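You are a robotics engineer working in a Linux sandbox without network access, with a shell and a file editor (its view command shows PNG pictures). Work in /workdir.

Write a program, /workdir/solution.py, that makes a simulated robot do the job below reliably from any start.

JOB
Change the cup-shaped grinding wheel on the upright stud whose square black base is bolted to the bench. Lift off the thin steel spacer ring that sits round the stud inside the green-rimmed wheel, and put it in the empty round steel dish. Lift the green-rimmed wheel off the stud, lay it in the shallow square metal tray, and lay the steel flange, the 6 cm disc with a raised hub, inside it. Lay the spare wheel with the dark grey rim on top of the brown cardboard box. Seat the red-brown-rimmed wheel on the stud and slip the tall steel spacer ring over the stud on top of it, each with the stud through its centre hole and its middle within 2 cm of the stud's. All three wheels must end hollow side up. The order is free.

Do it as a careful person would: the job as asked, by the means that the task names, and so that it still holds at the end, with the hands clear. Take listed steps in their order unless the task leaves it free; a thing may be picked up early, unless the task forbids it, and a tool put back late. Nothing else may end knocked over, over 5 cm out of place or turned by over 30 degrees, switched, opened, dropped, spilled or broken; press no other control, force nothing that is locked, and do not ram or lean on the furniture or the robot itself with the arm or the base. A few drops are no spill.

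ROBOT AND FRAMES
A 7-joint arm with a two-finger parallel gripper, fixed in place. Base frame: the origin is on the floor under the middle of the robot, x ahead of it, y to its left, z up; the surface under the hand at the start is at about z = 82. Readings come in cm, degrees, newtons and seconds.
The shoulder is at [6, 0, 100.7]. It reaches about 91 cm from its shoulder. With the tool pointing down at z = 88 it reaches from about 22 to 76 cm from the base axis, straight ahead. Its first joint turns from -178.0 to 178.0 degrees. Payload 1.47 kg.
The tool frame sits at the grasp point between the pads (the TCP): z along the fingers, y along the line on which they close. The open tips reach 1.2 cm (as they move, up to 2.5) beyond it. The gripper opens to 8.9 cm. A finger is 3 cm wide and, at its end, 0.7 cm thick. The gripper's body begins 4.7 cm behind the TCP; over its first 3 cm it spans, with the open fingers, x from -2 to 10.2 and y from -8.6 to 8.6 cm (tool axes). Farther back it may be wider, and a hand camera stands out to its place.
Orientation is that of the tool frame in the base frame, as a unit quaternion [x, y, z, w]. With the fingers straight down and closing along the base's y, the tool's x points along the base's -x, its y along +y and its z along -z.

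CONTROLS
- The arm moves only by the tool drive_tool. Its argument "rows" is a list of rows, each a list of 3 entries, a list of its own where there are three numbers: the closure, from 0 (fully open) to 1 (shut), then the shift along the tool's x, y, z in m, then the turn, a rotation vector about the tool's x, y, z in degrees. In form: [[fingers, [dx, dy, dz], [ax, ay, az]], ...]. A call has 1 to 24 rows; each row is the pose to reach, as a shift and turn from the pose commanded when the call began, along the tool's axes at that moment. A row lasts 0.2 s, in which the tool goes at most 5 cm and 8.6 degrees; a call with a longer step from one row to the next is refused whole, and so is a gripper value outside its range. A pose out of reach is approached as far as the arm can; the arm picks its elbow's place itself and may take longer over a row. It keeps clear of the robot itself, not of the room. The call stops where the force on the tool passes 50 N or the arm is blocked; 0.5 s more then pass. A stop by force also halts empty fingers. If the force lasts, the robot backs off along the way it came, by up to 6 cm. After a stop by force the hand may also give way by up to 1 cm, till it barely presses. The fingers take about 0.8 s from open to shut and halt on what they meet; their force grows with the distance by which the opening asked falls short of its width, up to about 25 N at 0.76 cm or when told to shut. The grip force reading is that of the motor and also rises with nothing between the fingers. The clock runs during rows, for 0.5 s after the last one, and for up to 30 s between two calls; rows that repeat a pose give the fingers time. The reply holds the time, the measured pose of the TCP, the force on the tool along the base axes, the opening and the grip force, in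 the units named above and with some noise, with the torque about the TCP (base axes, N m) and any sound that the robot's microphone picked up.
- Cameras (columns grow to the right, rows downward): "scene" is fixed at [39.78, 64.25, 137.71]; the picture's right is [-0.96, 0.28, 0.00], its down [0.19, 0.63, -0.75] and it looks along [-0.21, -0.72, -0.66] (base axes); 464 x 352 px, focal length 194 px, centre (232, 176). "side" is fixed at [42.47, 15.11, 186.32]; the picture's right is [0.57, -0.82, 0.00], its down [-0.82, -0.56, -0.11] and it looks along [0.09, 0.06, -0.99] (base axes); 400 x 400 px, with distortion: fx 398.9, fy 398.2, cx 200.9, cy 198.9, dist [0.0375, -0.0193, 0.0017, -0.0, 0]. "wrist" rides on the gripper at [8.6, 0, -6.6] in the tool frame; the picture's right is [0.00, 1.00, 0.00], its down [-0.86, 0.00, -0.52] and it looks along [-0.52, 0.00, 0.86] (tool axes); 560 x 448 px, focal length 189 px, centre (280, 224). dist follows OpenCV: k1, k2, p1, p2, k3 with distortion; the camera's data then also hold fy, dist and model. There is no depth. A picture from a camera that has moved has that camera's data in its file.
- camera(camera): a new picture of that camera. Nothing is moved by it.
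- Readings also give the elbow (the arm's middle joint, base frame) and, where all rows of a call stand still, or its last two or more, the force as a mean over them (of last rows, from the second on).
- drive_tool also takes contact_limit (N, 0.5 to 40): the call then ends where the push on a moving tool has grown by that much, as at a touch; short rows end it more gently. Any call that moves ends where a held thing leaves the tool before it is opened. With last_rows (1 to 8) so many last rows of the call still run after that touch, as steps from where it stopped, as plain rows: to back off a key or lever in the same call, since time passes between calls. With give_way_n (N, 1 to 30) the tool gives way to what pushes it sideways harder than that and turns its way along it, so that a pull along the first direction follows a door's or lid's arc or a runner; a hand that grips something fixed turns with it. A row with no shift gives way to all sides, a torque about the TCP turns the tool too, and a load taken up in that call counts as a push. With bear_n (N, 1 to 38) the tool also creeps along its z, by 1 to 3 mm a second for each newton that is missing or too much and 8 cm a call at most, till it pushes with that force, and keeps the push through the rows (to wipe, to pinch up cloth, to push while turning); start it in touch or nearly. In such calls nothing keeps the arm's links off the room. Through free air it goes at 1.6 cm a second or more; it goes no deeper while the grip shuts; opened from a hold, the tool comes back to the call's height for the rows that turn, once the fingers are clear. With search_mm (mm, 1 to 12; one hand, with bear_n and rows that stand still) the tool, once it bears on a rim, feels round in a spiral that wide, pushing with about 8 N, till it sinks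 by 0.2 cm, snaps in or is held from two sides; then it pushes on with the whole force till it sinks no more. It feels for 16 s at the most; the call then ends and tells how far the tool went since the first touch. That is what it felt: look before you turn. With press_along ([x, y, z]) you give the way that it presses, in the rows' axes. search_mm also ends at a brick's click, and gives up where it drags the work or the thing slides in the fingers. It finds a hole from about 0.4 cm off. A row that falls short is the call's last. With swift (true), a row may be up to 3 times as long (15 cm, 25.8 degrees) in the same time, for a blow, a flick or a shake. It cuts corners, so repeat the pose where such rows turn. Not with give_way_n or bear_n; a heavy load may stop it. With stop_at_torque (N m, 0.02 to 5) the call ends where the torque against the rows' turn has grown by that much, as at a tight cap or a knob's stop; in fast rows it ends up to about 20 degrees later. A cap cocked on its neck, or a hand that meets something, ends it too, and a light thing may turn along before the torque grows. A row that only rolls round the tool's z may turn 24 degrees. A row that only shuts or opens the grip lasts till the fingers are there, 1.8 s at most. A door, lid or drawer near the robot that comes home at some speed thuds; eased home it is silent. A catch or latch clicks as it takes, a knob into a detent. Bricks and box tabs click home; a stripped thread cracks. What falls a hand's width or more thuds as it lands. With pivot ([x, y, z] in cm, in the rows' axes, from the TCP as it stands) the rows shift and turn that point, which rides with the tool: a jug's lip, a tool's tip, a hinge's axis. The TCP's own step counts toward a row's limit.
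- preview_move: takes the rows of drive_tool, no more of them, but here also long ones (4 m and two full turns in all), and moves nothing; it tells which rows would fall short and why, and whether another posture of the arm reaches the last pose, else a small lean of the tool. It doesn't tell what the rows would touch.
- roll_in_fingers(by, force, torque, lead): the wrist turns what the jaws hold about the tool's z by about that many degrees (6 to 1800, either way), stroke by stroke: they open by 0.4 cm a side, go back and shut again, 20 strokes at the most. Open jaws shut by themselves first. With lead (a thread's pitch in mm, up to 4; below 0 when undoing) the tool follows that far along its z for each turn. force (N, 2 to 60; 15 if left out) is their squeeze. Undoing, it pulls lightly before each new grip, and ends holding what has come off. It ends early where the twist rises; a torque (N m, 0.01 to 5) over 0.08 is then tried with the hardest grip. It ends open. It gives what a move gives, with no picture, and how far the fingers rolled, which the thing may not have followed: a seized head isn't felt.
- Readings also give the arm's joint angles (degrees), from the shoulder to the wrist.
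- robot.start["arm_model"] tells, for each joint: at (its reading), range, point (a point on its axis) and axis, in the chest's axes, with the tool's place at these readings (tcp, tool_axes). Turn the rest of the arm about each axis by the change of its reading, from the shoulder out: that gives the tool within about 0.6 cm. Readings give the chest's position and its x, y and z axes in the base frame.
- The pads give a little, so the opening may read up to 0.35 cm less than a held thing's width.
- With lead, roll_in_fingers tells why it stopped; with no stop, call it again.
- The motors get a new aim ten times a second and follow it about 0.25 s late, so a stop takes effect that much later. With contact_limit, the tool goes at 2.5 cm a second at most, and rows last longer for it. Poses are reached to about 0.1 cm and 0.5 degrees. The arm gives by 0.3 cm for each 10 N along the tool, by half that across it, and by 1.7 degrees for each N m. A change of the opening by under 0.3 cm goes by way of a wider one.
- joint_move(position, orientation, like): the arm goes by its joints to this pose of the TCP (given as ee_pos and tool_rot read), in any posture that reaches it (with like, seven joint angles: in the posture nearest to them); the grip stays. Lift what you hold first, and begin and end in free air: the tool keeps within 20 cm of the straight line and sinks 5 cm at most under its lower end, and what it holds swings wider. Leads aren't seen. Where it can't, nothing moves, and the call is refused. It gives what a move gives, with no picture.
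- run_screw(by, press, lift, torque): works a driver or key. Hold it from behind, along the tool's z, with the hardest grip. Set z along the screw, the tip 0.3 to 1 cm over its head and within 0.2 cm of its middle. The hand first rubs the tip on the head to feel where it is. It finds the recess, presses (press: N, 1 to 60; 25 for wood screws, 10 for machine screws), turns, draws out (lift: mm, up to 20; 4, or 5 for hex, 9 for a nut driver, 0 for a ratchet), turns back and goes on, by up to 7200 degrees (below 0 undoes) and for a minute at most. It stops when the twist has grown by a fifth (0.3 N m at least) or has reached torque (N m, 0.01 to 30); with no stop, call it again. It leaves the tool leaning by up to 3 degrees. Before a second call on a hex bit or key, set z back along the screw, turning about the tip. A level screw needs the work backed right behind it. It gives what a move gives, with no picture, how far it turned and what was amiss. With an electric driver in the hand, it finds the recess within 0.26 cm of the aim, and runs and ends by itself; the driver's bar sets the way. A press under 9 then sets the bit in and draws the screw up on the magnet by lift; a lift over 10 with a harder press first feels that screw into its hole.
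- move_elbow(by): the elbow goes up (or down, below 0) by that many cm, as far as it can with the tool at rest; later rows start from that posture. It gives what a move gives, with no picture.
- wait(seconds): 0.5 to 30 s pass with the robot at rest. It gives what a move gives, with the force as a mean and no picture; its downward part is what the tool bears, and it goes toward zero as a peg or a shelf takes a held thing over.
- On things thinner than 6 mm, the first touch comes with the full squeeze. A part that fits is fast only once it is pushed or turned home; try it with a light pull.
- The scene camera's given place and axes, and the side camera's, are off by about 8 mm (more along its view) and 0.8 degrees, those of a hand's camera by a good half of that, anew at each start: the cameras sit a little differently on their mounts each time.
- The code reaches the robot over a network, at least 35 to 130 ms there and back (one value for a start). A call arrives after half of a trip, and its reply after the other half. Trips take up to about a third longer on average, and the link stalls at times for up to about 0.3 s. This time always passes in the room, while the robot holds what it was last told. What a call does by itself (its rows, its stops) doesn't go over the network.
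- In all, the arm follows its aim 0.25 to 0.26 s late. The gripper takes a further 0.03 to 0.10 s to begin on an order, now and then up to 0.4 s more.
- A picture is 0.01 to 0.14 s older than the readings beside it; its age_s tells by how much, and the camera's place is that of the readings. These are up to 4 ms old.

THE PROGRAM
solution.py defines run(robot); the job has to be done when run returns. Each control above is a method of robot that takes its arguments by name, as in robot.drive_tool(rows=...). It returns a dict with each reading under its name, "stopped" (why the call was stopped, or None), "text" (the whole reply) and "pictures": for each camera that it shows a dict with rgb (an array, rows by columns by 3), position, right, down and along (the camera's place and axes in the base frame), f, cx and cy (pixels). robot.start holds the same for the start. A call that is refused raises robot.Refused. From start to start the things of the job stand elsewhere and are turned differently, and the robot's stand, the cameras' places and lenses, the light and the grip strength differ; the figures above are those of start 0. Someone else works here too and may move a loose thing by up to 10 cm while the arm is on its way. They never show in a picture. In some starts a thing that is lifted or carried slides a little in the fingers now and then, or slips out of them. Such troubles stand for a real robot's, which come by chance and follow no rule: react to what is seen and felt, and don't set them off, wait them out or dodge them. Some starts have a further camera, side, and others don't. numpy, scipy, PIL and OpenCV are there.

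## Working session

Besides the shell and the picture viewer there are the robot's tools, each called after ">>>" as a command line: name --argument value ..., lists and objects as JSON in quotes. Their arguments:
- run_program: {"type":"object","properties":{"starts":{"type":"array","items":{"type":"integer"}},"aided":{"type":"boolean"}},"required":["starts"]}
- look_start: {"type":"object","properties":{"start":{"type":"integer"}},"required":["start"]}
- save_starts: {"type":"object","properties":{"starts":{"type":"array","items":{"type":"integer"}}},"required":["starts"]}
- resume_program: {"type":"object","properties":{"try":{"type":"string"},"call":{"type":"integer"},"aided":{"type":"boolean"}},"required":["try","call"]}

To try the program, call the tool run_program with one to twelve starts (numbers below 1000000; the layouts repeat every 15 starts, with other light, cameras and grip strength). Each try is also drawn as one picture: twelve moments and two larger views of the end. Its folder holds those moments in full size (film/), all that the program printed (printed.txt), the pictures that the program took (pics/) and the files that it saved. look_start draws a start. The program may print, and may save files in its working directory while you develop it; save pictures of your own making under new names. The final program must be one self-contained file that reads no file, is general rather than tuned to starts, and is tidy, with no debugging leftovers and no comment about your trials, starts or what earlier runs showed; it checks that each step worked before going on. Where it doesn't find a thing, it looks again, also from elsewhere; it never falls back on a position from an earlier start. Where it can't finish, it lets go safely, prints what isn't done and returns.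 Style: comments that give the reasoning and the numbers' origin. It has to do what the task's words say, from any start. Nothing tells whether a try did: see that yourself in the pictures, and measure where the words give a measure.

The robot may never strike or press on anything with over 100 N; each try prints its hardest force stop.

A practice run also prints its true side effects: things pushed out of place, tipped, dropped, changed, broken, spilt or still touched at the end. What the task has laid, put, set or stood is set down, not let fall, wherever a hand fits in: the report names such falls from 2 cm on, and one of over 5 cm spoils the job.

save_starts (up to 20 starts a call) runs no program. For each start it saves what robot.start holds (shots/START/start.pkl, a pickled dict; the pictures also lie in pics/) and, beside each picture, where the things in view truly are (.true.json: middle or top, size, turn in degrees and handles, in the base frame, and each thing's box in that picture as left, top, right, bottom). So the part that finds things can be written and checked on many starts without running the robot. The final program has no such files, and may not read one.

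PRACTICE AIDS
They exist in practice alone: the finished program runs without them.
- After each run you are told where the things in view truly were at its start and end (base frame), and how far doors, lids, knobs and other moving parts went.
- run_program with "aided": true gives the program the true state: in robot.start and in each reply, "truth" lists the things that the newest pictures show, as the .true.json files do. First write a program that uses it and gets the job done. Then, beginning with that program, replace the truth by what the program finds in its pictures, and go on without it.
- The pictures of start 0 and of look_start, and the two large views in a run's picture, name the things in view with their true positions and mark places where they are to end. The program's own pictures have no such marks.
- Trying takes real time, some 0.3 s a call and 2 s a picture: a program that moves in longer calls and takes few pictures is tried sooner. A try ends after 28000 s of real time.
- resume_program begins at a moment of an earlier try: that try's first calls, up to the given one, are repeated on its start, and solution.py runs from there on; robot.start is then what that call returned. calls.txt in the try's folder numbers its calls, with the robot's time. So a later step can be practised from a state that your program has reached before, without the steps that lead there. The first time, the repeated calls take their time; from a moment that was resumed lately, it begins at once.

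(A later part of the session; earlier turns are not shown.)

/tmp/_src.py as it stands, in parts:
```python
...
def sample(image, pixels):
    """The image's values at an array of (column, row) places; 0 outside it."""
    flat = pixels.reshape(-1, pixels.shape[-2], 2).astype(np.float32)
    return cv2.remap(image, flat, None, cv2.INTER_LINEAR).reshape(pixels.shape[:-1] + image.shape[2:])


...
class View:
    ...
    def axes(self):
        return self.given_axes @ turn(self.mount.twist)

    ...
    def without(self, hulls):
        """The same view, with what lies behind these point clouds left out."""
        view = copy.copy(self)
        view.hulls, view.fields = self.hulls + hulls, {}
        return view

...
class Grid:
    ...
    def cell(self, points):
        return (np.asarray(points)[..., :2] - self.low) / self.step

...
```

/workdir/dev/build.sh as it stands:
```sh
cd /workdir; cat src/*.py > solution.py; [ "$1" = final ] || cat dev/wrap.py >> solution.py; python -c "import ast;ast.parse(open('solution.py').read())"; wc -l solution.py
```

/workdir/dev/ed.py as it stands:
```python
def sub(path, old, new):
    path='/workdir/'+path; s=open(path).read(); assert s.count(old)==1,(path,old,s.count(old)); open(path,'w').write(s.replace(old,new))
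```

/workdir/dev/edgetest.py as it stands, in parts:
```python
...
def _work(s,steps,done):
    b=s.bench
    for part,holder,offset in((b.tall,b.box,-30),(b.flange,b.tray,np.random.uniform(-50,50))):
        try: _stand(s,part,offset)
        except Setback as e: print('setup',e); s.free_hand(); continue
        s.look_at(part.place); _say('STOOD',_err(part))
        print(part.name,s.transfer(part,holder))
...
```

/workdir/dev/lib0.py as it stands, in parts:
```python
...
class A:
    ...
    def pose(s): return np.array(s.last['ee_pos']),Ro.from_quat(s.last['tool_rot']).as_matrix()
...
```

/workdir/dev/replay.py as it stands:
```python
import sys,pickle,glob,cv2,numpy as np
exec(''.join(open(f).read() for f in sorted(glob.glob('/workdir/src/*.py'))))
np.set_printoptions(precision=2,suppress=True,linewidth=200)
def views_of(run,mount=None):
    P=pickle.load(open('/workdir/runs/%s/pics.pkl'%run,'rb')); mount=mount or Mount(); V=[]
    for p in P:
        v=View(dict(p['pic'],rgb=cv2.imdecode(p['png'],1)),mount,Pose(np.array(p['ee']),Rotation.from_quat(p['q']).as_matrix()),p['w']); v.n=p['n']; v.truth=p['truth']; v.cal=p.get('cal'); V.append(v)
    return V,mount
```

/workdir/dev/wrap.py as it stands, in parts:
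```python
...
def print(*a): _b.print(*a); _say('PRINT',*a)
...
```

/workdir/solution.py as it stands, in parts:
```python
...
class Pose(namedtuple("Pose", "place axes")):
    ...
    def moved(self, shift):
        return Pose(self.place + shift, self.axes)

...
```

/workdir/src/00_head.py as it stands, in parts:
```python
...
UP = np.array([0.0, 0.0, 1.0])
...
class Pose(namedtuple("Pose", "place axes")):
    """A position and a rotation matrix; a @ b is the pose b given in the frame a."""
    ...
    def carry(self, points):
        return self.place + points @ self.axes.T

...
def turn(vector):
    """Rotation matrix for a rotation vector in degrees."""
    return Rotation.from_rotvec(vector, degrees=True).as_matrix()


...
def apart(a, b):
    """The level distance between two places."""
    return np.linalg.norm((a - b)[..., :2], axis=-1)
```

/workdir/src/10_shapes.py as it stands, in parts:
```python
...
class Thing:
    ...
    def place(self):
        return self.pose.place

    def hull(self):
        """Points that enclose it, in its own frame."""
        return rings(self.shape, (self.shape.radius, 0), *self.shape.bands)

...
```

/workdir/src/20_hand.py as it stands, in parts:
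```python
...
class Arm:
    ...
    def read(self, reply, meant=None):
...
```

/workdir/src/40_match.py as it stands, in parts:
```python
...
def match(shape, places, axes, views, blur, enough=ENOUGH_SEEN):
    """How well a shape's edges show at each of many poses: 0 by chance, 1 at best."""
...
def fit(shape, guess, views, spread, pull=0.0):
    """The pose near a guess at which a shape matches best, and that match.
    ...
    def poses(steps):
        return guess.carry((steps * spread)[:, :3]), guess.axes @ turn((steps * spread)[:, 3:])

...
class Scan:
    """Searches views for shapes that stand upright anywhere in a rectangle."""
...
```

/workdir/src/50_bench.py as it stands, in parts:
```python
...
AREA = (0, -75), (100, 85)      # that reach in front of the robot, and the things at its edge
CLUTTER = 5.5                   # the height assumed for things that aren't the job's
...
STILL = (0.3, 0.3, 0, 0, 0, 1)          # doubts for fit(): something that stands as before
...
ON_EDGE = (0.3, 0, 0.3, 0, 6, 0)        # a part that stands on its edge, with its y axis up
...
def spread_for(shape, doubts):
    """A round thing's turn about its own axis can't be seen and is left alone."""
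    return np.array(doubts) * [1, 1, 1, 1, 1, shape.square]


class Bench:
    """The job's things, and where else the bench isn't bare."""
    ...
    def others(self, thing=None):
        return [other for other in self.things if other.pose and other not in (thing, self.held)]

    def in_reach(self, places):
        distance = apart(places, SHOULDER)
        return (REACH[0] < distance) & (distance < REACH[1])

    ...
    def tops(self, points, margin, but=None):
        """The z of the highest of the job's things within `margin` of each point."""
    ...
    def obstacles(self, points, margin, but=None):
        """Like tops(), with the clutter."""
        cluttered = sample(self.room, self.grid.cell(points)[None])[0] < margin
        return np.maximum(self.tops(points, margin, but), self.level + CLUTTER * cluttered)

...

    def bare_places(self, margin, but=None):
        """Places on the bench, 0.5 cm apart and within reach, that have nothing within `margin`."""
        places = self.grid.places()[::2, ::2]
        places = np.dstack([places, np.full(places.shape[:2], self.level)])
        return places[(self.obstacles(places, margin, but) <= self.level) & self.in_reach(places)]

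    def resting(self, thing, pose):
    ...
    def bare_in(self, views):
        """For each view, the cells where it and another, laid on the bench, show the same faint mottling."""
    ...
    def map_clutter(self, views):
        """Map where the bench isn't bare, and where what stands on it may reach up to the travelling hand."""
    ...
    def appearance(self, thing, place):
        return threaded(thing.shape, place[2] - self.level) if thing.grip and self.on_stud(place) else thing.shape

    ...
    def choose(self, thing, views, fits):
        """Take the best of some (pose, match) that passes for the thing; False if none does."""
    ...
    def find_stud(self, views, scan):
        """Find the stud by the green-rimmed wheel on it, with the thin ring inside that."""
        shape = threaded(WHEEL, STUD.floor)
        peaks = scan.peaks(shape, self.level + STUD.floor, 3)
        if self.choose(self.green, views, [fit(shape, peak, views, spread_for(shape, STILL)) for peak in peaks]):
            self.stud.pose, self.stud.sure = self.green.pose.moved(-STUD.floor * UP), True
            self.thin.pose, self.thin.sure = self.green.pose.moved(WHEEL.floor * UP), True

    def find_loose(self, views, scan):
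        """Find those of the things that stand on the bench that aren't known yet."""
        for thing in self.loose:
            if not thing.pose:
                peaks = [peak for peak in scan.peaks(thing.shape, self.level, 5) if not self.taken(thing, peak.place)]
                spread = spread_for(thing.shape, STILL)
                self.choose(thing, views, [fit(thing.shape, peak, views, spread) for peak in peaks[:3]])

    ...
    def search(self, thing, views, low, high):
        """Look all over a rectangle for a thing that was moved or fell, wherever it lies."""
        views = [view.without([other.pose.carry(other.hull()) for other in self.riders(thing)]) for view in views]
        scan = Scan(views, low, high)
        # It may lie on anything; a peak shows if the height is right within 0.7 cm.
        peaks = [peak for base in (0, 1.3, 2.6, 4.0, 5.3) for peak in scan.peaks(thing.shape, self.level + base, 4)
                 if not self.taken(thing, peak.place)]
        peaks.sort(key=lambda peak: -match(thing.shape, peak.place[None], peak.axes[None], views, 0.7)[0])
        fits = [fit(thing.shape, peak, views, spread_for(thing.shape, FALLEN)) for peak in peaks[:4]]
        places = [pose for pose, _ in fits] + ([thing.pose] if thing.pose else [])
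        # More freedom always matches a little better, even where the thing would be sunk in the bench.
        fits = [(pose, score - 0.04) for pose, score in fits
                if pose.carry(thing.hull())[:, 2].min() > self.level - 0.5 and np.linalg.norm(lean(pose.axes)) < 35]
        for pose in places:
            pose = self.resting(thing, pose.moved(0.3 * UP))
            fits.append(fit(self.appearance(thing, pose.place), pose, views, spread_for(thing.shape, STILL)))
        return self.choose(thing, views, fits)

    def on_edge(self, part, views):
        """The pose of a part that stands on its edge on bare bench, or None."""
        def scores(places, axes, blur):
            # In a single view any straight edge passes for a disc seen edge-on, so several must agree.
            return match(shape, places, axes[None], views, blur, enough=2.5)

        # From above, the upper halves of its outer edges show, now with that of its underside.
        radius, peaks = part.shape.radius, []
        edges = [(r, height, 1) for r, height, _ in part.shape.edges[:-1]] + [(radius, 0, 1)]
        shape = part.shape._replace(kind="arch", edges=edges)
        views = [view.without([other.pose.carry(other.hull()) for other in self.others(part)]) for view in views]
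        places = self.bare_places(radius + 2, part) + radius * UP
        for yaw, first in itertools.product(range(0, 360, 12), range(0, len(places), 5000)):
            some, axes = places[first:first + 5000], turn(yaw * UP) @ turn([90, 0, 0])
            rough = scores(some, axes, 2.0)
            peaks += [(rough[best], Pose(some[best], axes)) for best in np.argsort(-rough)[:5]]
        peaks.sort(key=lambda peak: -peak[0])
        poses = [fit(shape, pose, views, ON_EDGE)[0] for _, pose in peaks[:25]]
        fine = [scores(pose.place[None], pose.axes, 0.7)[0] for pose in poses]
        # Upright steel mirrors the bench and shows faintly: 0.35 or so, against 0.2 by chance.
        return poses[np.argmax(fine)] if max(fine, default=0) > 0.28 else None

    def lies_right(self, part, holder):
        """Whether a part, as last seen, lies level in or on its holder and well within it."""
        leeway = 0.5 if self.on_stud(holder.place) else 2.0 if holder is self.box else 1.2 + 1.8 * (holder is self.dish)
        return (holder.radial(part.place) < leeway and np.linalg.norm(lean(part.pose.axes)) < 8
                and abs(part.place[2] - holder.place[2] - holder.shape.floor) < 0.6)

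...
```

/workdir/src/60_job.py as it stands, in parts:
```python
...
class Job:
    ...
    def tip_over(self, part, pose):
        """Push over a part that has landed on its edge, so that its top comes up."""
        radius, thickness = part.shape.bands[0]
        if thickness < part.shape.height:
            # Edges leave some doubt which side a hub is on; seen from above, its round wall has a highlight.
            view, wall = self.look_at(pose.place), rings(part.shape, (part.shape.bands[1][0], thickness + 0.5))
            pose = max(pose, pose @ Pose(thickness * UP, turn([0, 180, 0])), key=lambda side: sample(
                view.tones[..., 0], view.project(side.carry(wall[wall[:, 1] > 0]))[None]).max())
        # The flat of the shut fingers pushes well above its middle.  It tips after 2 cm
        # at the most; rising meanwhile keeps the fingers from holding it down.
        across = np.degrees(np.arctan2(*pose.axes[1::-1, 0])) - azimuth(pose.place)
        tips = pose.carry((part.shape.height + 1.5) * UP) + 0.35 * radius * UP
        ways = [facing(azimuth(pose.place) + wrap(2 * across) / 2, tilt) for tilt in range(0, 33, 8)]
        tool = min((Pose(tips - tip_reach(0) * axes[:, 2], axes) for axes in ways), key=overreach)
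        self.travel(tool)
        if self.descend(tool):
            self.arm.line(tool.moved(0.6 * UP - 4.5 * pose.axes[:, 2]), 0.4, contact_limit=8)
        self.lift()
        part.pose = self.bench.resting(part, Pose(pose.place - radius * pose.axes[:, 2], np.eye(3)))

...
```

View /workdir/v/a.png

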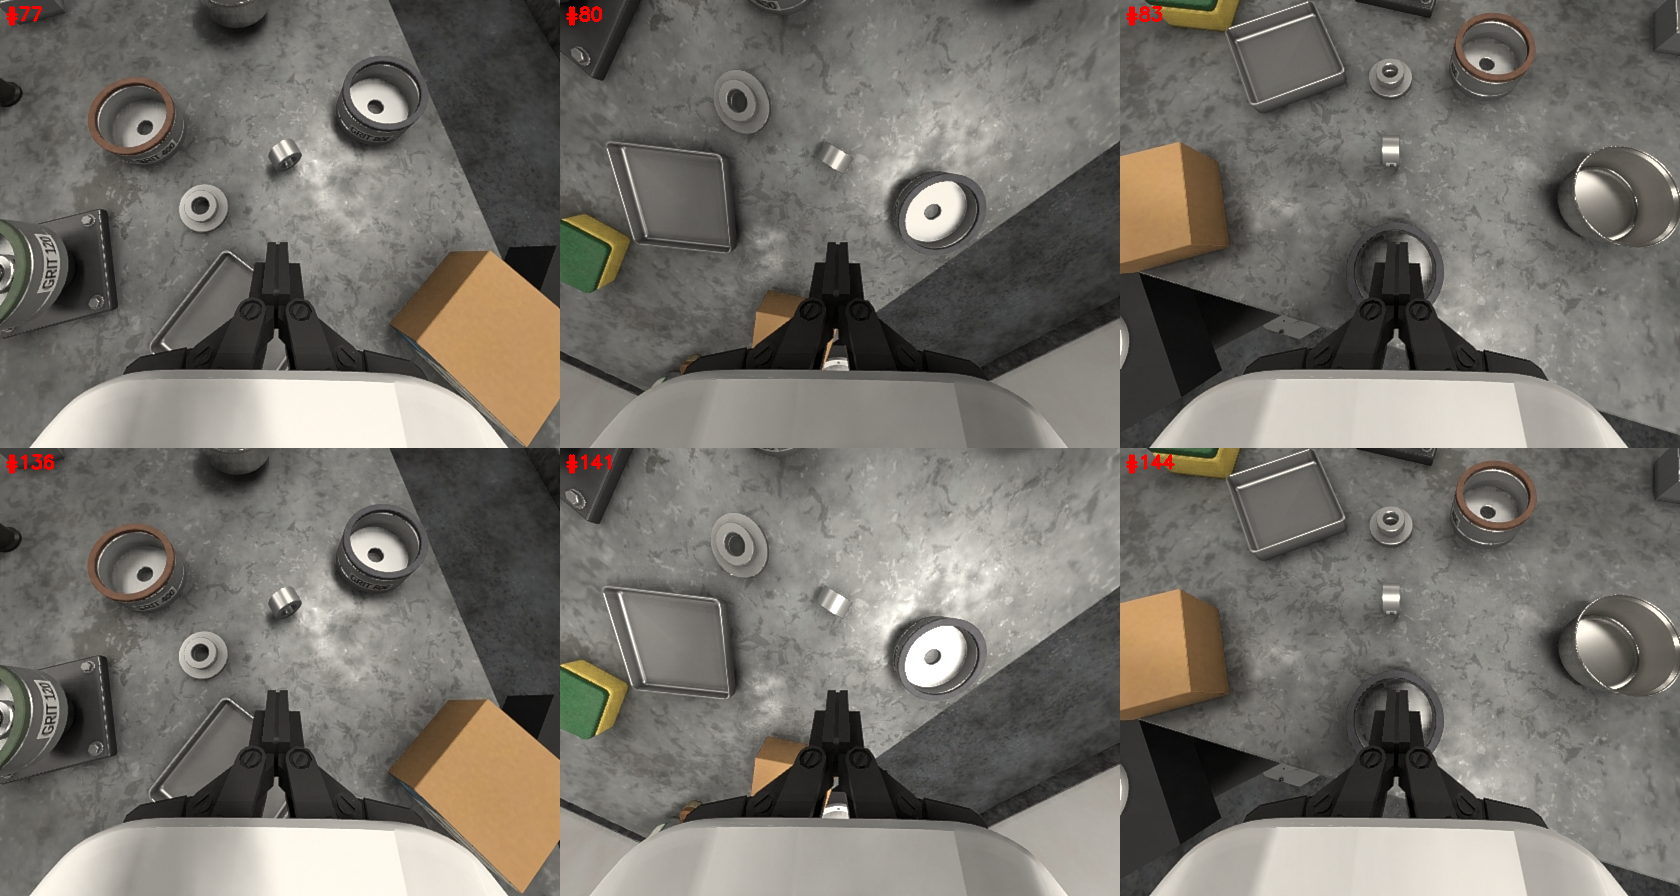

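```bash
cd /workdir && cat > dev/edge7.py <<'EOF'
import sys,time; sys.path.insert(0,'/workdir/dev')
from replay import *
run=sys.argv[1]; idx=eval(sys.argv[2]); part=sys.argv[3]
b=Bench(); V,m=views_of(run,b.mount); m.shift,m.twist,m.bench=V[-1].cal
S=V[:9]; b.find_stud(S,Scan(S,*AREA)); b.find_loose(S,Scan(S,*AREA)); b.map_clutter(S)
P=getattr(b,part)
views=[V[i] for i in idx]
nm='spacer ring' if part!='flange' else 'wheel flange'
t=[t for t in views[-1].truth if t['name']==nm and abs(t.get('tilt',0)-90)<10][0]; print(t)
radius=P.shape.radius
edges = [(r, height, 1) for r, height, _ in P.shape.edges[:-1]] + [(radius, 0, 1)]
shape = P.shape._replace(kind="arch", edges=edges)
vs=[view.without([o.pose.carry(o.hull()) for o in b.others(P)]) for view in views]
ax=turn(t['yaw']*UP)@turn([90,0,0]); T=Pose(np.r_[t['centre'][:2],m.bench+radius]-P.shape.height/2*ax[:,2],ax)
for yaw in range(0,360,15):
    ax=turn(yaw*UP)@turn([90,0,0]); T=Pose(np.r_[t['centre'][:2],m.bench+radius]-P.shape.height/2*ax[:,2],ax)
    p,s=fit(shape,T,vs,ON_EDGE)
    print(yaw,round(match(shape,T.place[None],T.axes[None],vs,2.0,enough=2.5)[0],2),p.place,p.axes[:,2],round(s,2),[round(float(match(shape,p.place[None],p.axes[None],[v],0.7)[0]),2) for v in vs])
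bp=b.bare_places(radius+2,P); print('bare near',apart(bp,T.place).min())
EOF
python dev/edge7.py 019_start3 "[25,26,27,28,29,30,34,35,36]" tall
```

```text
{'name': 'spacer ring', 'centre': [59.1, 0.4, 83.8], 'size': [3.6, 3.6, 2.0], 'yaw': -120.0, 'tilt': 90, 'foot_top_z': [81.3, 86.3]}
0 0.1 [59.32  1.13 83.78] [-0.5  -0.86  0.  ] 0.24 [0.16, 0.28, 0.0, 0.33, 0.31, 0.23, 0.28, 0.12, 0.21]
15 0.05 [59.32  1.12 83.78] [-0.5  -0.86  0.  ] 0.24 [0.16, 0.28, 0.0, 0.33, 0.3, 0.23, 0.28, 0.11, 0.21]
30 0.03 [58.31  0.91 83.78] [ 0.87 -0.49  0.  ] 0.36 [0.17, 0.4, 0.0, 0.38, 0.41, 0.41, 0.53, 0.36, 0.25]
45 0.07 [58.31  0.91 83.78] [ 0.87 -0.49  0.  ] 0.36 [0.17, 0.4, 0.0, 0.38, 0.41, 0.41, 0.53, 0.36, 0.25]
60 0.12 [58.31  0.91 83.78] [ 0.87 -0.5   0.  ] 0.36 [0.17, 0.4, 0.0, 0.38, 0.41, 0.41, 0.53, 0.36, 0.25]
75 0.07 [58.31  0.92 83.78] [ 0.87 -0.49  0.  ] 0.36 [0.17, 0.4, 0.0, 0.38, 0.41, 0.41, 0.52, 0.36, 0.25]
90 0.02 [57.82 -0.45 83.78] [0.7  0.72 0.  ] 0.19 [0.15, 0.33, 0.0, 0.19, 0.15, 0.23, 0.17, 0.14, 0.16]
105 0.05 [58.32 -0.6  83.78] [0.51 0.86 0.  ] 0.24 [0.16, 0.28, 0.0, 0.33, 0.3, 0.23, 0.29, 0.11, 0.21]
120 0.1 [58.32 -0.59 83.78] [0.51 0.86 0.  ] 0.24 [0.16, 0.28, 0.0, 0.33, 0.3, 0.23, 0.29, 0.11, 0.21]
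135 0.14 [58.32 -0.6  83.78] [0.5  0.86 0.  ] 0.24 [0.16, 0.28, 0.0, 0.33, 0.3, 0.23, 0.29, 0.11, 0.21]
150 0.16 [58.32 -0.61 83.78] [0.5  0.87 0.  ] 0.24 [0.16, 0.28, 0.0, 0.33, 0.31, 0.23, 0.29, 0.11, 0.21]
165 0.15 [58.33 -0.6  83.78] [0.5  0.86 0.  ] 0.24 [0.16, 0.28, 0.0, 0.33, 0.31, 0.23, 0.29, 0.11, 0.21]
180 0.1 [58.31 -0.59 83.78] [0.51 0.86 0.  ] 0.24 [0.16, 0.28, 0.0, 0.33, 0.31, 0.23, 0.29, 0.11, 0.21]
195 0.05 [58.39 -0.68 83.78] [0.47 0.88 0.  ] 0.24 [0.16, 0.27, 0.0, 0.32, 0.32, 0.23, 0.27, 0.1, 0.23]
210 0.03 [60.04 -0.08 83.78] [-0.87  0.5   0.  ] 0.37 [0.16, 0.4, 0.0, 0.38, 0.42, 0.42, 0.53, 0.36, 0.25]
225 0.07 [60.05 -0.08 83.78] [-0.87  0.5   0.  ] 0.37 [0.16, 0.4, 0.0, 0.38, 0.42, 0.42, 0.53, 0.36, 0.25]
240 0.12 [60.05 -0.08 83.78] [-0.87  0.49  0.  ] 0.37 [0.17, 0.4, 0.0, 0.38, 0.42, 0.42, 0.53, 0.36, 0.25]
255 0.07 [60.05 -0.08 83.78] [-0.87  0.5   0.  ] 0.37 [0.16, 0.4, 0.0, 0.38, 0.42, 0.42, 0.53, 0.36, 0.25]
270 0.02 [59.39  1.08 83.78] [-0.46 -0.89  0.  ] 0.23 [0.14, 0.28, 0.0, 0.32, 0.31, 0.24, 0.25, 0.1, 0.24]
285 0.05 [59.32  1.11 83.78] [-0.5  -0.86  0.  ] 0.24 [0.16, 0.28, 0.0, 0.33, 0.3, 0.23, 0.28, 0.12, 0.21]
300 0.1 [59.32  1.12 83.78] [-0.5  -0.86  0.  ] 0.24 [0.16, 0.28, 0.0, 0.33, 0.3, 0.23, 0.28, 0.12, 0.21]
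315 0.14 [59.32  1.12 83.78] [-0.5  -0.86  0.  ] 0.24 [0.16, 0.28, 0.0, 0.33, 0.31, 0.23, 0.28, 0.11, 0.21]
330 0.16 [59.32  1.12 83.78] [-0.5  -0.87  0.  ] 0.24 [0.16, 0.28, 0.0, 0.33, 0.31, 0.23, 0.28, 0.11, 0.21]
345 0.15 [59.32  1.12 83.78] [-0.5  -0.86  0.  ] 0.24 [0.16, 0.28, 0.0, 0.33, 0.31, 0.23, 0.28, 0.11, 0.21]
bare near 0.19469963041062266
```

```bash
cd /workdir && cat > dev/edge8.py <<'EOF'
import sys,time; sys.path.insert(0,'/workdir/dev')
from replay import *
import re
def cases():
    for run in ('016_start3','017_start3','017_start14','018_start3','018_start6','019_start3'):
        try: L=open('/workdir/runs/%s/log.txt'%run).read().split('\n')
        except OSError: continue
        pics=[]
        for l in L:
            m=re.match(r'  #\d+ pic (\d+)',l)
            if m: pics.append(int(m.group(1)))
            if l.startswith('> survey'): sv=len(pics)
            if l.startswith('< on_edge'): yield run,list(range(sv,sv+6))+pics[-3:],'tall' if 'tall' in l else 'flange',l
for run,idx,part,l in cases():
    b=Bench(); V,m=views_of(run,b.mount); m.shift,m.twist,m.bench=V[-1].cal
    S=V[:9]; b.find_stud(S,Scan(S,*AREA)); b.find_loose(S,Scan(S,*AREA)); b.map_clutter(S)
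    P=getattr(b,part); views=[V[i] for i in idx]
    nm='spacer ring' if part!='flange' else 'wheel flange'
    t=[t for t in views[-1].truth if t['name']==nm and abs(t.get('tilt',0)-90)<10]
    t0=time.process_time(); p=b.on_edge(P,views)
    print(run,part,t and (t[0]['centre'],t[0]['yaw']),p and (p.carry(P.shape.height/2*UP),p.axes[:,2]),round(time.process_time()-t0,1),flush=True)
EOF
python - <<'EOF'
import sys; sys.path.insert(0,'/workdir/dev')
from ed import sub
sub('src/50_bench.py','''        views = [view.without([other.pose.carry(other.hull()) for other in self.others(part)]) for view in views]
        places = self.bare_places(radius + 2, part) + radius * UP
''','''        views = [view.without([other.pose.carry(other.hull()) for other in self.others(part)]) for view in views]
        # It is where the bench was bare before, and isn't now.
        places, bare = self.bare_places(radius + 2, part), cv2.erode(self.bare_in(views).max(0), None)
        places = places[sample(bare, self.grid.cell(places)[None])[0] == 0] + radius * UP
        print(len(places))
''')
sub('src/50_bench.py','''        return poses[np.argmax(fine)] if''','''        print(np.round(fine,2))
        return poses[np.argmax(fine)] if''')
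EOF
python dev/edge8.py
```

```text
242
[0.4  0.29 0.4  0.4  0.29 0.29 0.4  0.29 0.29 0.29 0.29 0.29 0.29 0.29 0.29 0.29 0.29 0.29 0.4  0.29 0.4  0.29 0.29 0.4  0.29]
018_start3 flange ([59.4, 0.7, 84.9], -102.0) (array([59.36,  0.72, 84.97]), array([-0.98,  0.21,  0.  ])) 9.2
333
[0.21 0.21 0.21 0.19 0.21 0.19 0.21 0.19 0.24 0.21 0.19 0.21 0.21 0.21 0.21 0.21 0.2  0.21 0.22 0.19 0.21 0.21 0.2  0.19 0.19]
018_start3 tall ([59.4, 1.1, 83.7], -120.0) None 8.2
584
[0.25 0.25 0.25 0.25 0.25 0.25 0.25 0.25 0.25 0.25 0.25 0.33 0.25 0.25 0.33 0.25 0.25 0.33 0.25 0.25 0.33 0.33 0.25 0.33 0.25]
018_start6 flange ([58.0, 0.6, 85.0], -110.0) (array([58.01,  0.59, 85.02]), array([-0.94,  0.34,  0.  ])) 10.6
930
[0.4 0.4 0.4 0.4 0.4 0.4 0.4 0.4 0.4 0.4 0.4 0.4 0.4 0.4 0.4 0.4 0.4 0.4 0.4 0.4 0.4 0.4 0.4 0.4 0.4]
018_start6 tall ([57.8, 0.5, 83.7], 59.0) (array([57.82,  0.5 , 83.82]), array([-0.84,  0.54,  0.  ])) 8.3
321
[0.24 0.24 0.24 0.24 0.24 0.24 0.24 0.24 0.24 0.24 0.24 0.24 0.24 0.24 0.24 0.24 0.24 0.24 0.24 0.26 0.24 0.24 0.24 0.24 0.24]
019_start3 tall ([59.1, 0.4, 83.8], -120.0) None 5.1
214
[0.17 0.17 0.16 0.17 0.17 0.17 0.18 0.16 0.17 0.16 0.17 0.16 0.16 0.16 0.18 0.17 0.16 0.16 0.17 0.16 0.16 0.17 0.15 0.18 0.18]
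019_start3 flange ([59.1, 0.0, 88.4], -51.0) None 4.4
```

```bash
cd /workdir && python - <<'EOF'
import sys; sys.path.insert(0,'/workdir/dev')
from ed import sub
s=open('src/50_bench.py').read()
a=s.index('    def on_edge'); b=s.index('    def lies_right')
s=s[:a]+'''    def on_edge(self, part, views):
        """The pose of a part that stands on its edge on bare bench, or None."""
        def scores(places, axes, blur):
            # In a single view any straight edge passes for a disc seen edge-on, so several must agree.
            return match(shape, places, axes[None], views, blur, enough=2.5)

        # From above, the upper halves of its outer edges show, now with that of its underside.
        radius, poses = part.shape.radius, []
        edges = [(r, height, 1) for r, height, _ in part.shape.edges[:-1]] + [(radius, 0, 1)]
        shape = part.shape._replace(kind="arch", edges=edges)
        views = [view.without([other.pose.carry(other.hull()) for other in self.others(part)]) for view in views]
        # It is where the bench was bare before, and isn't now.
        places, bare = self.bare_places(radius + 2, part), cv2.erode(self.bare_in(views).max(0), None)
        places = places[(1 - bare)[tuple(np.round(self.grid.cell(places)).astype(int).T[::-1])] > 0] + radius * UP
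        if not len(places):
            return None
        for yaw in range(0, 360, 10):
            axes = turn(yaw * UP) @ turn([90, 0, 0])
            best = np.argsort(-scores(places, axes, 2.0))[:3]
            poses += [fit(shape, Pose(place, axes), views, ON_EDGE)[0] for place in places[best]]
        fine = [scores(pose.place[None], pose.axes, 0.7)[0] for pose in poses]
        print(np.round(sorted(fine)[::-1][:40],2))
        # Upright steel mirrors the bench and shows faintly: 0.35 or so, against 0.2 by chance.
        return poses[np.argmax(fine)] if max(fine) > 0.28 else None

'''+s[b:]
open('src/50_bench.py','w').write(s)
EOF
python dev/edge8.py
```

```text
[0.4  0.4  0.4  0.4  0.4  0.4  0.4  0.4  0.4  0.4  0.4  0.4  0.4  0.4  0.4  0.4  0.4  0.4  0.4  0.4  0.4  0.4  0.4  0.4  0.39 0.39 0.39 0.35 0.31 0.3  0.29 0.29 0.29 0.29 0.29 0.29 0.29 0.29 0.29
 0.29]
018_start3 flange ([59.4, 0.7, 84.9], -102.0) (array([59.36,  0.72, 84.97]), array([-0.98,  0.21,  0.  ])) 30.3
[0.35 0.35 0.31 0.31 0.31 0.3  0.29 0.29 0.29 0.28 0.28 0.25 0.25 0.25 0.25 0.24 0.24 0.24 0.24 0.24 0.24 0.24 0.24 0.24 0.24 0.24 0.23 0.23 0.23 0.23 0.23 0.22 0.22 0.22 0.22 0.22 0.22 0.22 0.22
 0.22]
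018_start3 tall ([59.4, 1.1, 83.7], -120.0) (array([59.49,  1.02, 83.77]), array([ 0.87, -0.49,  0.  ])) 25.9
[0.33 0.33 0.33 0.33 0.33 0.33 0.33 0.33 0.33 0.33 0.33 0.33 0.33 0.33 0.33 0.33 0.33 0.33 0.33 0.33 0.33 0.33 0.33 0.33 0.33 0.33 0.33 0.32 0.28 0.25 0.25 0.25 0.25 0.25 0.25 0.25 0.25 0.25 0.25
 0.25]
018_start6 flange ([58.0, 0.6, 85.0], -110.0) (array([58.01,  0.6 , 85.02]), array([-0.94,  0.35,  0.  ])) 36.0
[0.4 0.4 0.4 0.4 0.4 0.4 0.4 0.4 0.4 0.4 0.4 0.4 0.4 0.4 0.4 0.4 0.4 0.4 0.4 0.4 0.4 0.4 0.4 0.4 0.4 0.4 0.4 0.4 0.4 0.4 0.4 0.4 0.4 0.4 0.4 0.4 0.4 0.4 0.4 0.4]
018_start6 tall ([57.8, 0.5, 83.7], 59.0) (array([57.82,  0.5 , 83.82]), array([-0.84,  0.54,  0.  ])) 27.7
[0.37 0.37 0.37 0.37 0.36 0.36 0.36 0.36 0.36 0.36 0.36 0.36 0.3  0.3  0.26 0.26 0.26 0.26 0.26 0.26 0.26 0.24 0.24 0.24 0.24 0.24 0.24 0.24 0.24 0.24 0.24 0.24 0.24 0.24 0.24 0.24 0.24 0.24 0.24
 0.24]
019_start3 tall ([59.1, 0.4, 83.8], -120.0) (array([59.18,  0.41, 83.78]), array([-0.87,  0.5 ,  0.  ])) 24.0
[0.18 0.18 0.18 0.18 0.18 0.18 0.18 0.18 0.18 0.18 0.18 0.18 0.18 0.18 0.18 0.17 0.17 0.17 0.17 0.17 0.17 0.17 0.17 0.17 0.17 0.17 0.17 0.16 0.16 0.16 0.16 0.16 0.16 0.16 0.16 0.16 0.16 0.16 0.16
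 0.16]
019_start3 flange ([59.1, 0.0, 88.4], -51.0) None 31.8
```

```bash
cd /workdir && python - <<'EOF'
import sys; sys.path.insert(0,'/workdir/dev')
from ed import sub
sub('src/50_bench.py','''        print(np.round(sorted(fine)[::-1][:40],2))
''','')
sub('src/50_bench.py','''        places = places[(1 - bare)[tuple(np.round(self.grid.cell(places)).astype(int).T[::-1])] > 0] + radius * UP
''','''        if len(places):
            places = places[sample(bare, self.grid.cell(places)[None])[0] == 0] + radius * UP
''')
EOF
python - <<'EOF'
import sys; sys.path.insert(0,'/workdir/dev')
from ed import sub
import os; os.chdir('/workdir')
sub('src/50_bench.py','''        places, bare = self.bare_places(radius + 2, part), cv2.erode(self.bare_in(views).max(0), None)
        if len(places):
            places = places[sample(bare, self.grid.cell(places)[None])[0] == 0] + radius * UP
''','''        covered = cv2.erode(self.bare_in(views).max(0), None) == 0
        places = self.bare_places(radius + 2, part, among=covered) + radius * UP
''')
sub('src/50_bench.py','''    def bare_places(self, margin, but=None):
        """Places on the bench, 0.5 cm apart and within reach, that have nothing within `margin`."""
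        places = self.grid.places()[::2, ::2]
        places = np.dstack([places, np.full(places.shape[:2], self.level)])
        return places[(self.obstacles(places, margin, but) <= self.level) & self.in_reach(places)]
''','''    def bare_places(self, margin, but=None, among=True):
        """Places on the bench, 0.5 cm apart and within reach, that have nothing within `margin`."""
        places = np.dstack([self.grid.places(), np.full(self.room.shape, self.level)])
        bare = (self.obstacles(places, margin, but) <= self.level) & self.in_reach(places) & among
        return places[::2, ::2][bare[::2, ::2]]
''')
EOF
sed -n '/def obstacles/,/def resting/p' src/50_bench.py; python dev/edge8.py
```

```text
    def obstacles(self, points, margin, but=None):
        """Like tops(), with the clutter."""
        cluttered = sample(self.room, self.grid.cell(points)[None])[0] < margin
        return np.maximum(self.tops(points, margin, but), self.level + CLUTTER * cluttered)

    def exposure(self, points):
        """From 0 to 1: how near the nearest of some points comes to what may be tall, from 7 cm to touching."""
        distance = sample(self.headroom, self.grid.cell(points)[None])[0] + 99 * (points[:, 2] > self.level + TALL)
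        return max(1 - distance.min() / 7, 0) ** 2

    def bare_places(self, margin, but=None, among=True):
        """Places on the bench, 0.5 cm apart and within reach, that have nothing within `margin`."""
        places = np.dstack([self.grid.places(), np.full(self.room.shape, self.level)])
        bare = (self.obstacles(places, margin, but) <= self.level) & self.in_reach(places) & among
        return places[::2, ::2][bare[::2, ::2]]

    def resting(self, thing, pose):
018_start3 flange ([59.4, 0.7, 84.9], -102.0) (array([59.36,  0.72, 84.97]), array([-0.98,  0.21,  0.  ])) 33.1
018_start3 tall ([59.4, 1.1, 83.7], -120.0) (array([59.49,  1.02, 83.77]), array([ 0.87, -0.49,  0.  ])) 21.9
018_start6 flange ([58.0, 0.6, 85.0], -110.0) (array([58.01,  0.6 , 85.02]), array([-0.94,  0.35,  0.  ])) 32.2
018_start6 tall ([57.8, 0.5, 83.7], 59.0) (array([57.82,  0.5 , 83.82]), array([-0.84,  0.54,  0.  ])) 21.5
019_start3 tall ([59.1, 0.4, 83.8], -120.0) (array([59.18,  0.41, 83.78]), array([-0.87,  0.5 ,  0.  ])) 22.2
019_start3 flange ([59.1, 0.0, 88.4], -51.0) None 29.8
```

```bash
cd /workdir && python - <<'EOF'
import sys; sys.path.insert(0,'/workdir/dev')
from ed import sub
sub('src/50_bench.py','''    def obstacles(self, points, margin, but=None):
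        """Like tops(), with the clutter."""
        cluttered = sample(self.room, self.grid.cell(points)[None])[0] < margin
        return np.maximum(self.tops(points, margin, but), self.level + CLUTTER * cluttered)
''','''    def cluttered(self, points, margin):
        return sample(self.room, self.grid.cell(points)[None])[0] < margin

    def obstacles(self, points, margin, but=None):
        """Like tops(), with the clutter."""
        return np.maximum(self.tops(points, margin, but), self.level + CLUTTER * self.cluttered(points, margin))
''')
sub('src/50_bench.py','''            fits.append(fit(self.appearance(thing, pose.place), pose, views, spread_for(thing.shape, STILL)))
        return self.choose(thing, views, fits)
''','''            fits.append(fit(self.appearance(thing, pose.place), pose, views, spread_for(thing.shape, STILL)))
        # A fair match where there was clutter all along is more likely something round in that.
        return self.choose(thing, views, [(pose, score - 0.08 * self.cluttered(pose.place[None], 0.1)[0])
                                          for pose, score in fits])
''')
EOF
sh dev/build.sh; sed -i 's/for part,holder,offset in((b.tall,b.box,-30),(b.flange,b.tray,np.random.uniform(-50,50)))/for part,holder,offset in((b.tall,b.box,np.random.uniform(-50,50)),(b.flange,b.tray,np.random.uniform(-50,50)))/' dev/edgetest.py; cat dev/edgetest.py >> solution.py
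```

```text
1399 solution.py
```

>>> run_program --starts '[3,6]' --aided true

```text
start 3: the program ran to its end; ended at 507 s after 253 calls; force stops 0; side effects: spacer tipped; picture: runs/020_start3/film.png
truly, at the start (base frame, cm): spacer ring middle [75.0, 25.5, 87.3], turned -45.0 degrees; steel parts dish middle [77.4, -17.2, 84.1], turned -103.0 degrees; cup wheel middle [75.0, 25.5, 87.6], turned -45.0 degrees; weighing tray middle [53.6, 20.4, 82.9], turned 84.0 degrees; wheel flange middle [64.6, 10.7, 82.8], turned -166.0 degrees; cup wheel middle [52.6, -12.0, 83.6], turned -167.0 degrees; wheel box middle [32.2, 7.1, 84.2], turned 166.0 degrees; cup wheel middle [77.0, 5.7, 83.6], turned -120.0 degrees; mounting stud seat top [75.0, 25.5, 86.0], turned -45.0 degrees; spacer ring middle [65.2, 40.2, 83.0], turned -44.0 degrees; degreaser bottle middle [15.7, 33.8, 93.2], turned -45.0 degrees; felt dauber middle [22.6, 26.9, 86.2], turned -45.0 degrees; sponge middle [46.2, 34.9, 83.6]; measuring jug middle [45.1, 56.4, 89.2], turned 155.0 degrees
truly, at the end (base frame, cm): spacer ring middle [75.0, 25.5, 87.3], turned -45.0 degrees; steel parts dish middle [77.4, -17.2, 84.1], turned -103.0 degrees; cup wheel middle [75.0, 25.5, 87.6], turned -45.0 degrees; weighing tray middle [53.6, 20.4, 82.9], turned 84.0 degrees; wheel flange middle [60.9, 0.9, 84.5], turned -129.0 degrees; cup wheel middle [52.6, -12.1, 83.6], turned -167.0 degrees; wheel box middle [32.2, 7.1, 84.2], turned 166.0 degrees; cup wheel middle [77.0, 5.7, 83.6], turned -120.0 degrees; mounting stud seat top [75.0, 25.5, 86.0], turned -45.0 degrees; spacer ring middle [63.8, 2.9, 83.7], turned -58.0 degrees; left bench drawer middle [46.9, 5.8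, 70.9], slid to 0.0 (shut 0.0, open 36.0)
truly, parts that move: left bench drawer slides from 0 (shut) to 360 (open) mm: 0 at the start, 0 to 0 on the way, 0 at the end; near grinder main switch turns from 0 (shut) to 90 (open) degrees: 0 at the start, 0 to 0 on the way, 0 at the end; degreaser bottle trigger turns from 0 (shut) to 20 (open) degrees: -0 at the start, -0 to -0 on the way, -0 at the end
tall ring: the tall ring is nowhere to be seen
tall ring False
flange: the flange is nowhere to be seen
flange False
Not done: thin ring to the dish
Not done: green-rimmed wheel to the tray
Not done: flange to the green-rimmed wheel (not found: flange)
Not done: red-brown-rimmed wheel to the stud
Not done: tall ring to the red-brown-rimmed wheel (not found: tall ring)
Not done: grey-rimmed wheel to the box

start 6: the program ran to its end; ended at 566 s after 280 calls; force stops 0; side effects: spacer tipped; picture: runs/020_start6/film.png
truly, at the start (base frame, cm): spacer ring middle [71.0, 25.0, 87.3], turned -90.0 degrees; steel parts dish middle [34.0, -13.9, 84.1], turned -22.0 degrees; cup wheel middle [71.0, 25.0, 87.6], turned -90.0 degrees; weighing tray middle [50.9, 39.0, 82.9], turned -90.0 degrees; wheel flange middle [46.0, 14.0, 82.8], turned -100.0 degrees; cup wheel middle [31.1, 26.1, 83.6], turned 180.0 degrees; wheel box middle [27.8, 42.7, 84.2], turned 3.0 degrees; cup wheel middle [57.2, 20.1, 83.6], turned -96.0 degrees; mounting stud seat top [71.0, 25.0, 86.0], turned -90.0 degrees; spacer ring middle [61.0, 30.8, 83.0], turned 76.0 degrees; sponge middle [49.4, 52.0, 83.6]; felt dauber middle [35.0, 63.0, 86.2], turned -90.0 degrees; degreaser bottle trigger middle [35.0, 75.9, 100.0], turned to -0.0 degrees (shut 0.0, open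 20.0); degreaser bottle middle [35.0, 72.8, 93.2], turned -90.0 degrees
truly, at the end (base frame, cm): spacer ring middle [71.0, 25.0, 87.3], turned -90.0 degrees; steel parts dish middle [34.0, -13.9, 84.1], turned -22.0 degrees; cup wheel middle [71.0, 25.0, 87.6], turned -90.0 degrees; weighing tray middle [50.9, 39.0, 82.9], turned -90.0 degrees; wheel flange middle [51.2, 38.7, 83.2], turned -116.0 degrees; cup wheel middle [31.1, 26.1, 83.6], turned 180.0 degrees; wheel box middle [27.8, 42.7, 84.2], turned 3.0 degrees; cup wheel middle [57.2, 20.1, 83.6], turned -96.0 degrees; mounting stud seat top [71.0, 25.0, 86.0], turned -90.0 degrees; spacer ring middle [55.0, -3.1, 83.7], turned 125.0 degrees; sponge middle [49.4, 52.0, 83.6]; left bench drawer middle [37.3, 31.0, 70.9], slid to 0.0 (shut 0.0, open 36.0); oil pad tin middle [63.9, 52.0, 83.5], turned -90.0 degrees; felt dauber middle [35.0, 63.0, 86.2], turned -90.0 degrees; measuring jug middle [63.9, 68.0, 89.2], turned 110.0 degrees; mixing stick middle [78.4, 55.1, 93.4], turned -90.0 degrees
truly, parts that move: degreaser bottle trigger turns from 0 (shut) to 20 (open) degrees: -0 at the start, -0 to -0 on the way, -0 at the end; left bench drawer slides from 0 (shut) to 360 (open) mm: 0 at the start, 0 to 0 on the way, 0 at the end; near grinder main switch turns from 0 (shut) to 90 (open) degrees: 0 at the start, 0 to 0 on the way, 0 at the end; near grinder start button slides from 0 (shut) to 4 (open) mm: -0 at the start, -0 to -0 on the way, -0 at the end; near grinder stop button slides from 0 (shut) to 4 (open) mm: -0 at the start, -0 to -0 on the way, -0 at the end; near grinder lamp switch turns from 0 (shut) to 60 (open) degrees: 0 at the start, 0 to 0 on the way, 0 at the end
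tall ring: the tall ring is nowhere to be seen
tall ring False
flange True
Not done: thin ring to the dish
Not done: green-rimmed wheel to the tray
Not done: flange to the green-rimmed wheel
Not done: red-brown-rimmed wheel to the stud
Not done: tall ring to the red-brown-rimmed wheel (not found: tall ring)
Not done: grey-rimmed wheel to the box
```

```bash
cd /workdir && for s in 3 6; do grep "STOOD\|on_edge\|PRINT\|tip_over\|seek\|survey" runs/020_start$s/log.txt | cut -c1-160; grep -A22 "tip_over tall" runs/020_start$s/log.txt | grep -v "dev" | cut -c1-200; done
```

```text
> survey
STOOD err [ 1.2 -0.2 -0.7] tilt 90
> seek tall ring
> seek_nearby tall ring
> survey
> survey
< on_edge tall ring (array([59.76,  0.55, 83.8 ]), array([-0.89, -0.45,  0.  ])) cpu 20.9
> tip_over tall ring
> seek_nearby tall ring
PRINT tall ring: the tall ring is nowhere to be seen
PRINT tall ring False
STOOD err [-0.9 -0.9 -1.7] tilt 39
> seek flange
> seek_nearby flange
> survey
> survey
< on_edge flange None cpu 29.7
PRINT flange: the flange is nowhere to be seen
PRINT flange False
PRINT Not done: thin ring to the dish
PRINT Not done: green-rimmed wheel to the tray
PRINT Not done: flange to the green-rimmed wheel (not found: flange)
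PRINT Not done: red-brown-rimmed wheel to the stud
PRINT Not done: tall ring to the red-brown-rimmed wheel (not found: tall ring)
PRINT Not done: grey-rimmed wheel to the box
> tip_over tall ring
  #131 drive 22  t 262.6 [56.68, -1.01, 93.92] F [-1.0, 0.3, 0.6] w 0.0 
  #132 drive 15 {'contact_limit': 5} t 266.2 [56.59, -1.05, 86.93] F [-0.5, 0.0, -0.1] w 0.0 
  #133 drive 12 {'contact_limit': 8} t 269.2 [60.68, 1.03, 87.55] F [0.2, -0.4, -0.1] w 0.0 
  #134 drive 7 {'contact_limit': 20} t 271.2 [60.64, 0.91, 90.78] F [0.4, -0.3, 0.6] w 0.0 
> seek_nearby tall ring
  #135 drive 2  t 272.2 [60.66, 1.05, 93.99] F [0.5, 0.5, -0.3] w 0.0 
  #136 drive 7  t 274.3 [54.01, 13.56, 94.34] F [0.4, 0.5, 0.7] w 0.0 
  #137 wait 0 {'seconds': 0.6} t 275.4 [53.97, 13.57, 94.36] F [-0.6, -0.4, 0.0] w 0.0 
  #138 pic 34
  #139 drive 12  t 278.7 [54.0, 1.16, 97.9] F [-0.7, 0.3, 0.2] w 0.0 
  #140 wait 0 {'seconds': 0.6} t 279.9 [54.0, 1.18, 97.91] F [-0.8, -0.2, -0.1] w 0.0 
  #141 pic 35
  #142 drive 12  t 283.1 [54.52, -11.19, 94.42] F [0.6, -1.1, 0.1] w 0.0 
> survey
STOOD err [ 0.8   0.5  -0.68] tilt 90
> seek tall ring
> seek_nearby tall ring
> survey
> survey
< on_edge tall ring (array([56.99, -1.19, 83.82]), array([0.79, 0.61, 0.  ])) cpu 18.7
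> tip_over tall ring
> seek_nearby tall ring
PRINT tall ring: the tall ring is nowhere to be seen
PRINT tall ring False
STOOD err [ 0.2  -0.8  -2.18] tilt 90
> seek flange
> seek_nearby flange
> survey
> survey
< on_edge flange (array([58.95,  0.28, 85.02]), array([-0.78,  0.63,  0.  ])) cpu 33.3
> tip_over flange
> seek_nearby flange
PRINT flange True
PRINT Not done: thin ring to the dish
PRINT Not done: green-rimmed wheel to the tray
PRINT Not done: flange to the green-rimmed wheel
PRINT Not done: red-brown-rimmed wheel to the stud
PRINT Not done: tall ring to the red-brown-rimmed wheel (not found: tall ring)
PRINT Not done: grey-rimmed wheel to the box
> tip_over tall ring
  #135 drive 20  t 275.4 [59.86, 0.99, 93.95] F [0.2, -0.6, 0.0] w 0.01 
  #136 drive 15 {'contact_limit': 5} t 279.2 [59.78, 0.91, 86.88] F [-0.4, -0.1, 0.3] w 0.01 
  #137 drive 12 {'contact_limit': 8} t 282.2 [56.2, -1.83, 87.5] F [-0.2, 0.5, 0.3] w 0.01 
  #138 drive 7 {'contact_limit': 20} t 284.3 [56.15, -1.87, 90.94] F [0.6, 1.1, 0.2] w 0.01 
> seek_nearby tall ring
  #139 drive 2  t 285.4 [56.19, -1.93, 93.99] F [-0.2, 0.0, -0.4] w 0.01 
  #140 drive 7  t 287.6 [48.98, 10.5, 94.34] F [0.4, -0.1, 0.1] w 0.01 
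  #141 wait 0 {'seconds': 0.6} t 288.8 [48.95, 10.46, 94.31] F [-0.5, -0.2, -0.1] w 0.01 
  #142 pic 34
  #143 drive 12  t 292.2 [48.22, -1.85, 98.11] F [-0.2, -0.8, 0.2] w 0.01 
  #144 wait 0 {'seconds': 0.6} t 293.4 [48.22, -1.87, 98.08] F [-0.2, 0.6, -0.1] w 0.01 
  #145 pic 35
  #146 drive 12  t 296.7 [47.92, -14.31, 94.28] F [0.2, 0.4, -0.1] w 0.01 
```

```bash
cd /workdir && python - <<'EOF'
import sys; sys.path.insert(0,'/workdir/dev')
from ed import sub
sub('src/60_job.py','''        # The flat of the shut fingers pushes well above its middle.  It tips after 2 cm
        # at the most; rising meanwhile keeps the fingers from holding it down.
''','''        # The flat of the shut fingers meets it 2 cm under its top.  It tips after 2 cm at
        # the most.  Rising at 35 degrees, they lift its near side; a level push would slide it.
''')
sub('src/60_job.py','''+ 0.35 * radius * UP''','''+ (radius - 2.6) * UP''')
sub('src/60_job.py','''tool.moved(0.6 * UP - 4.5 * pose.axes[:, 2]), 0.4,''','''tool.moved(3.2 * UP - 4.5 * pose.axes[:, 2]), 0.4,''')
EOF
sh dev/build.sh; cat dev/edgetest.py >> solution.py
```

```text
1399 solution.py
```

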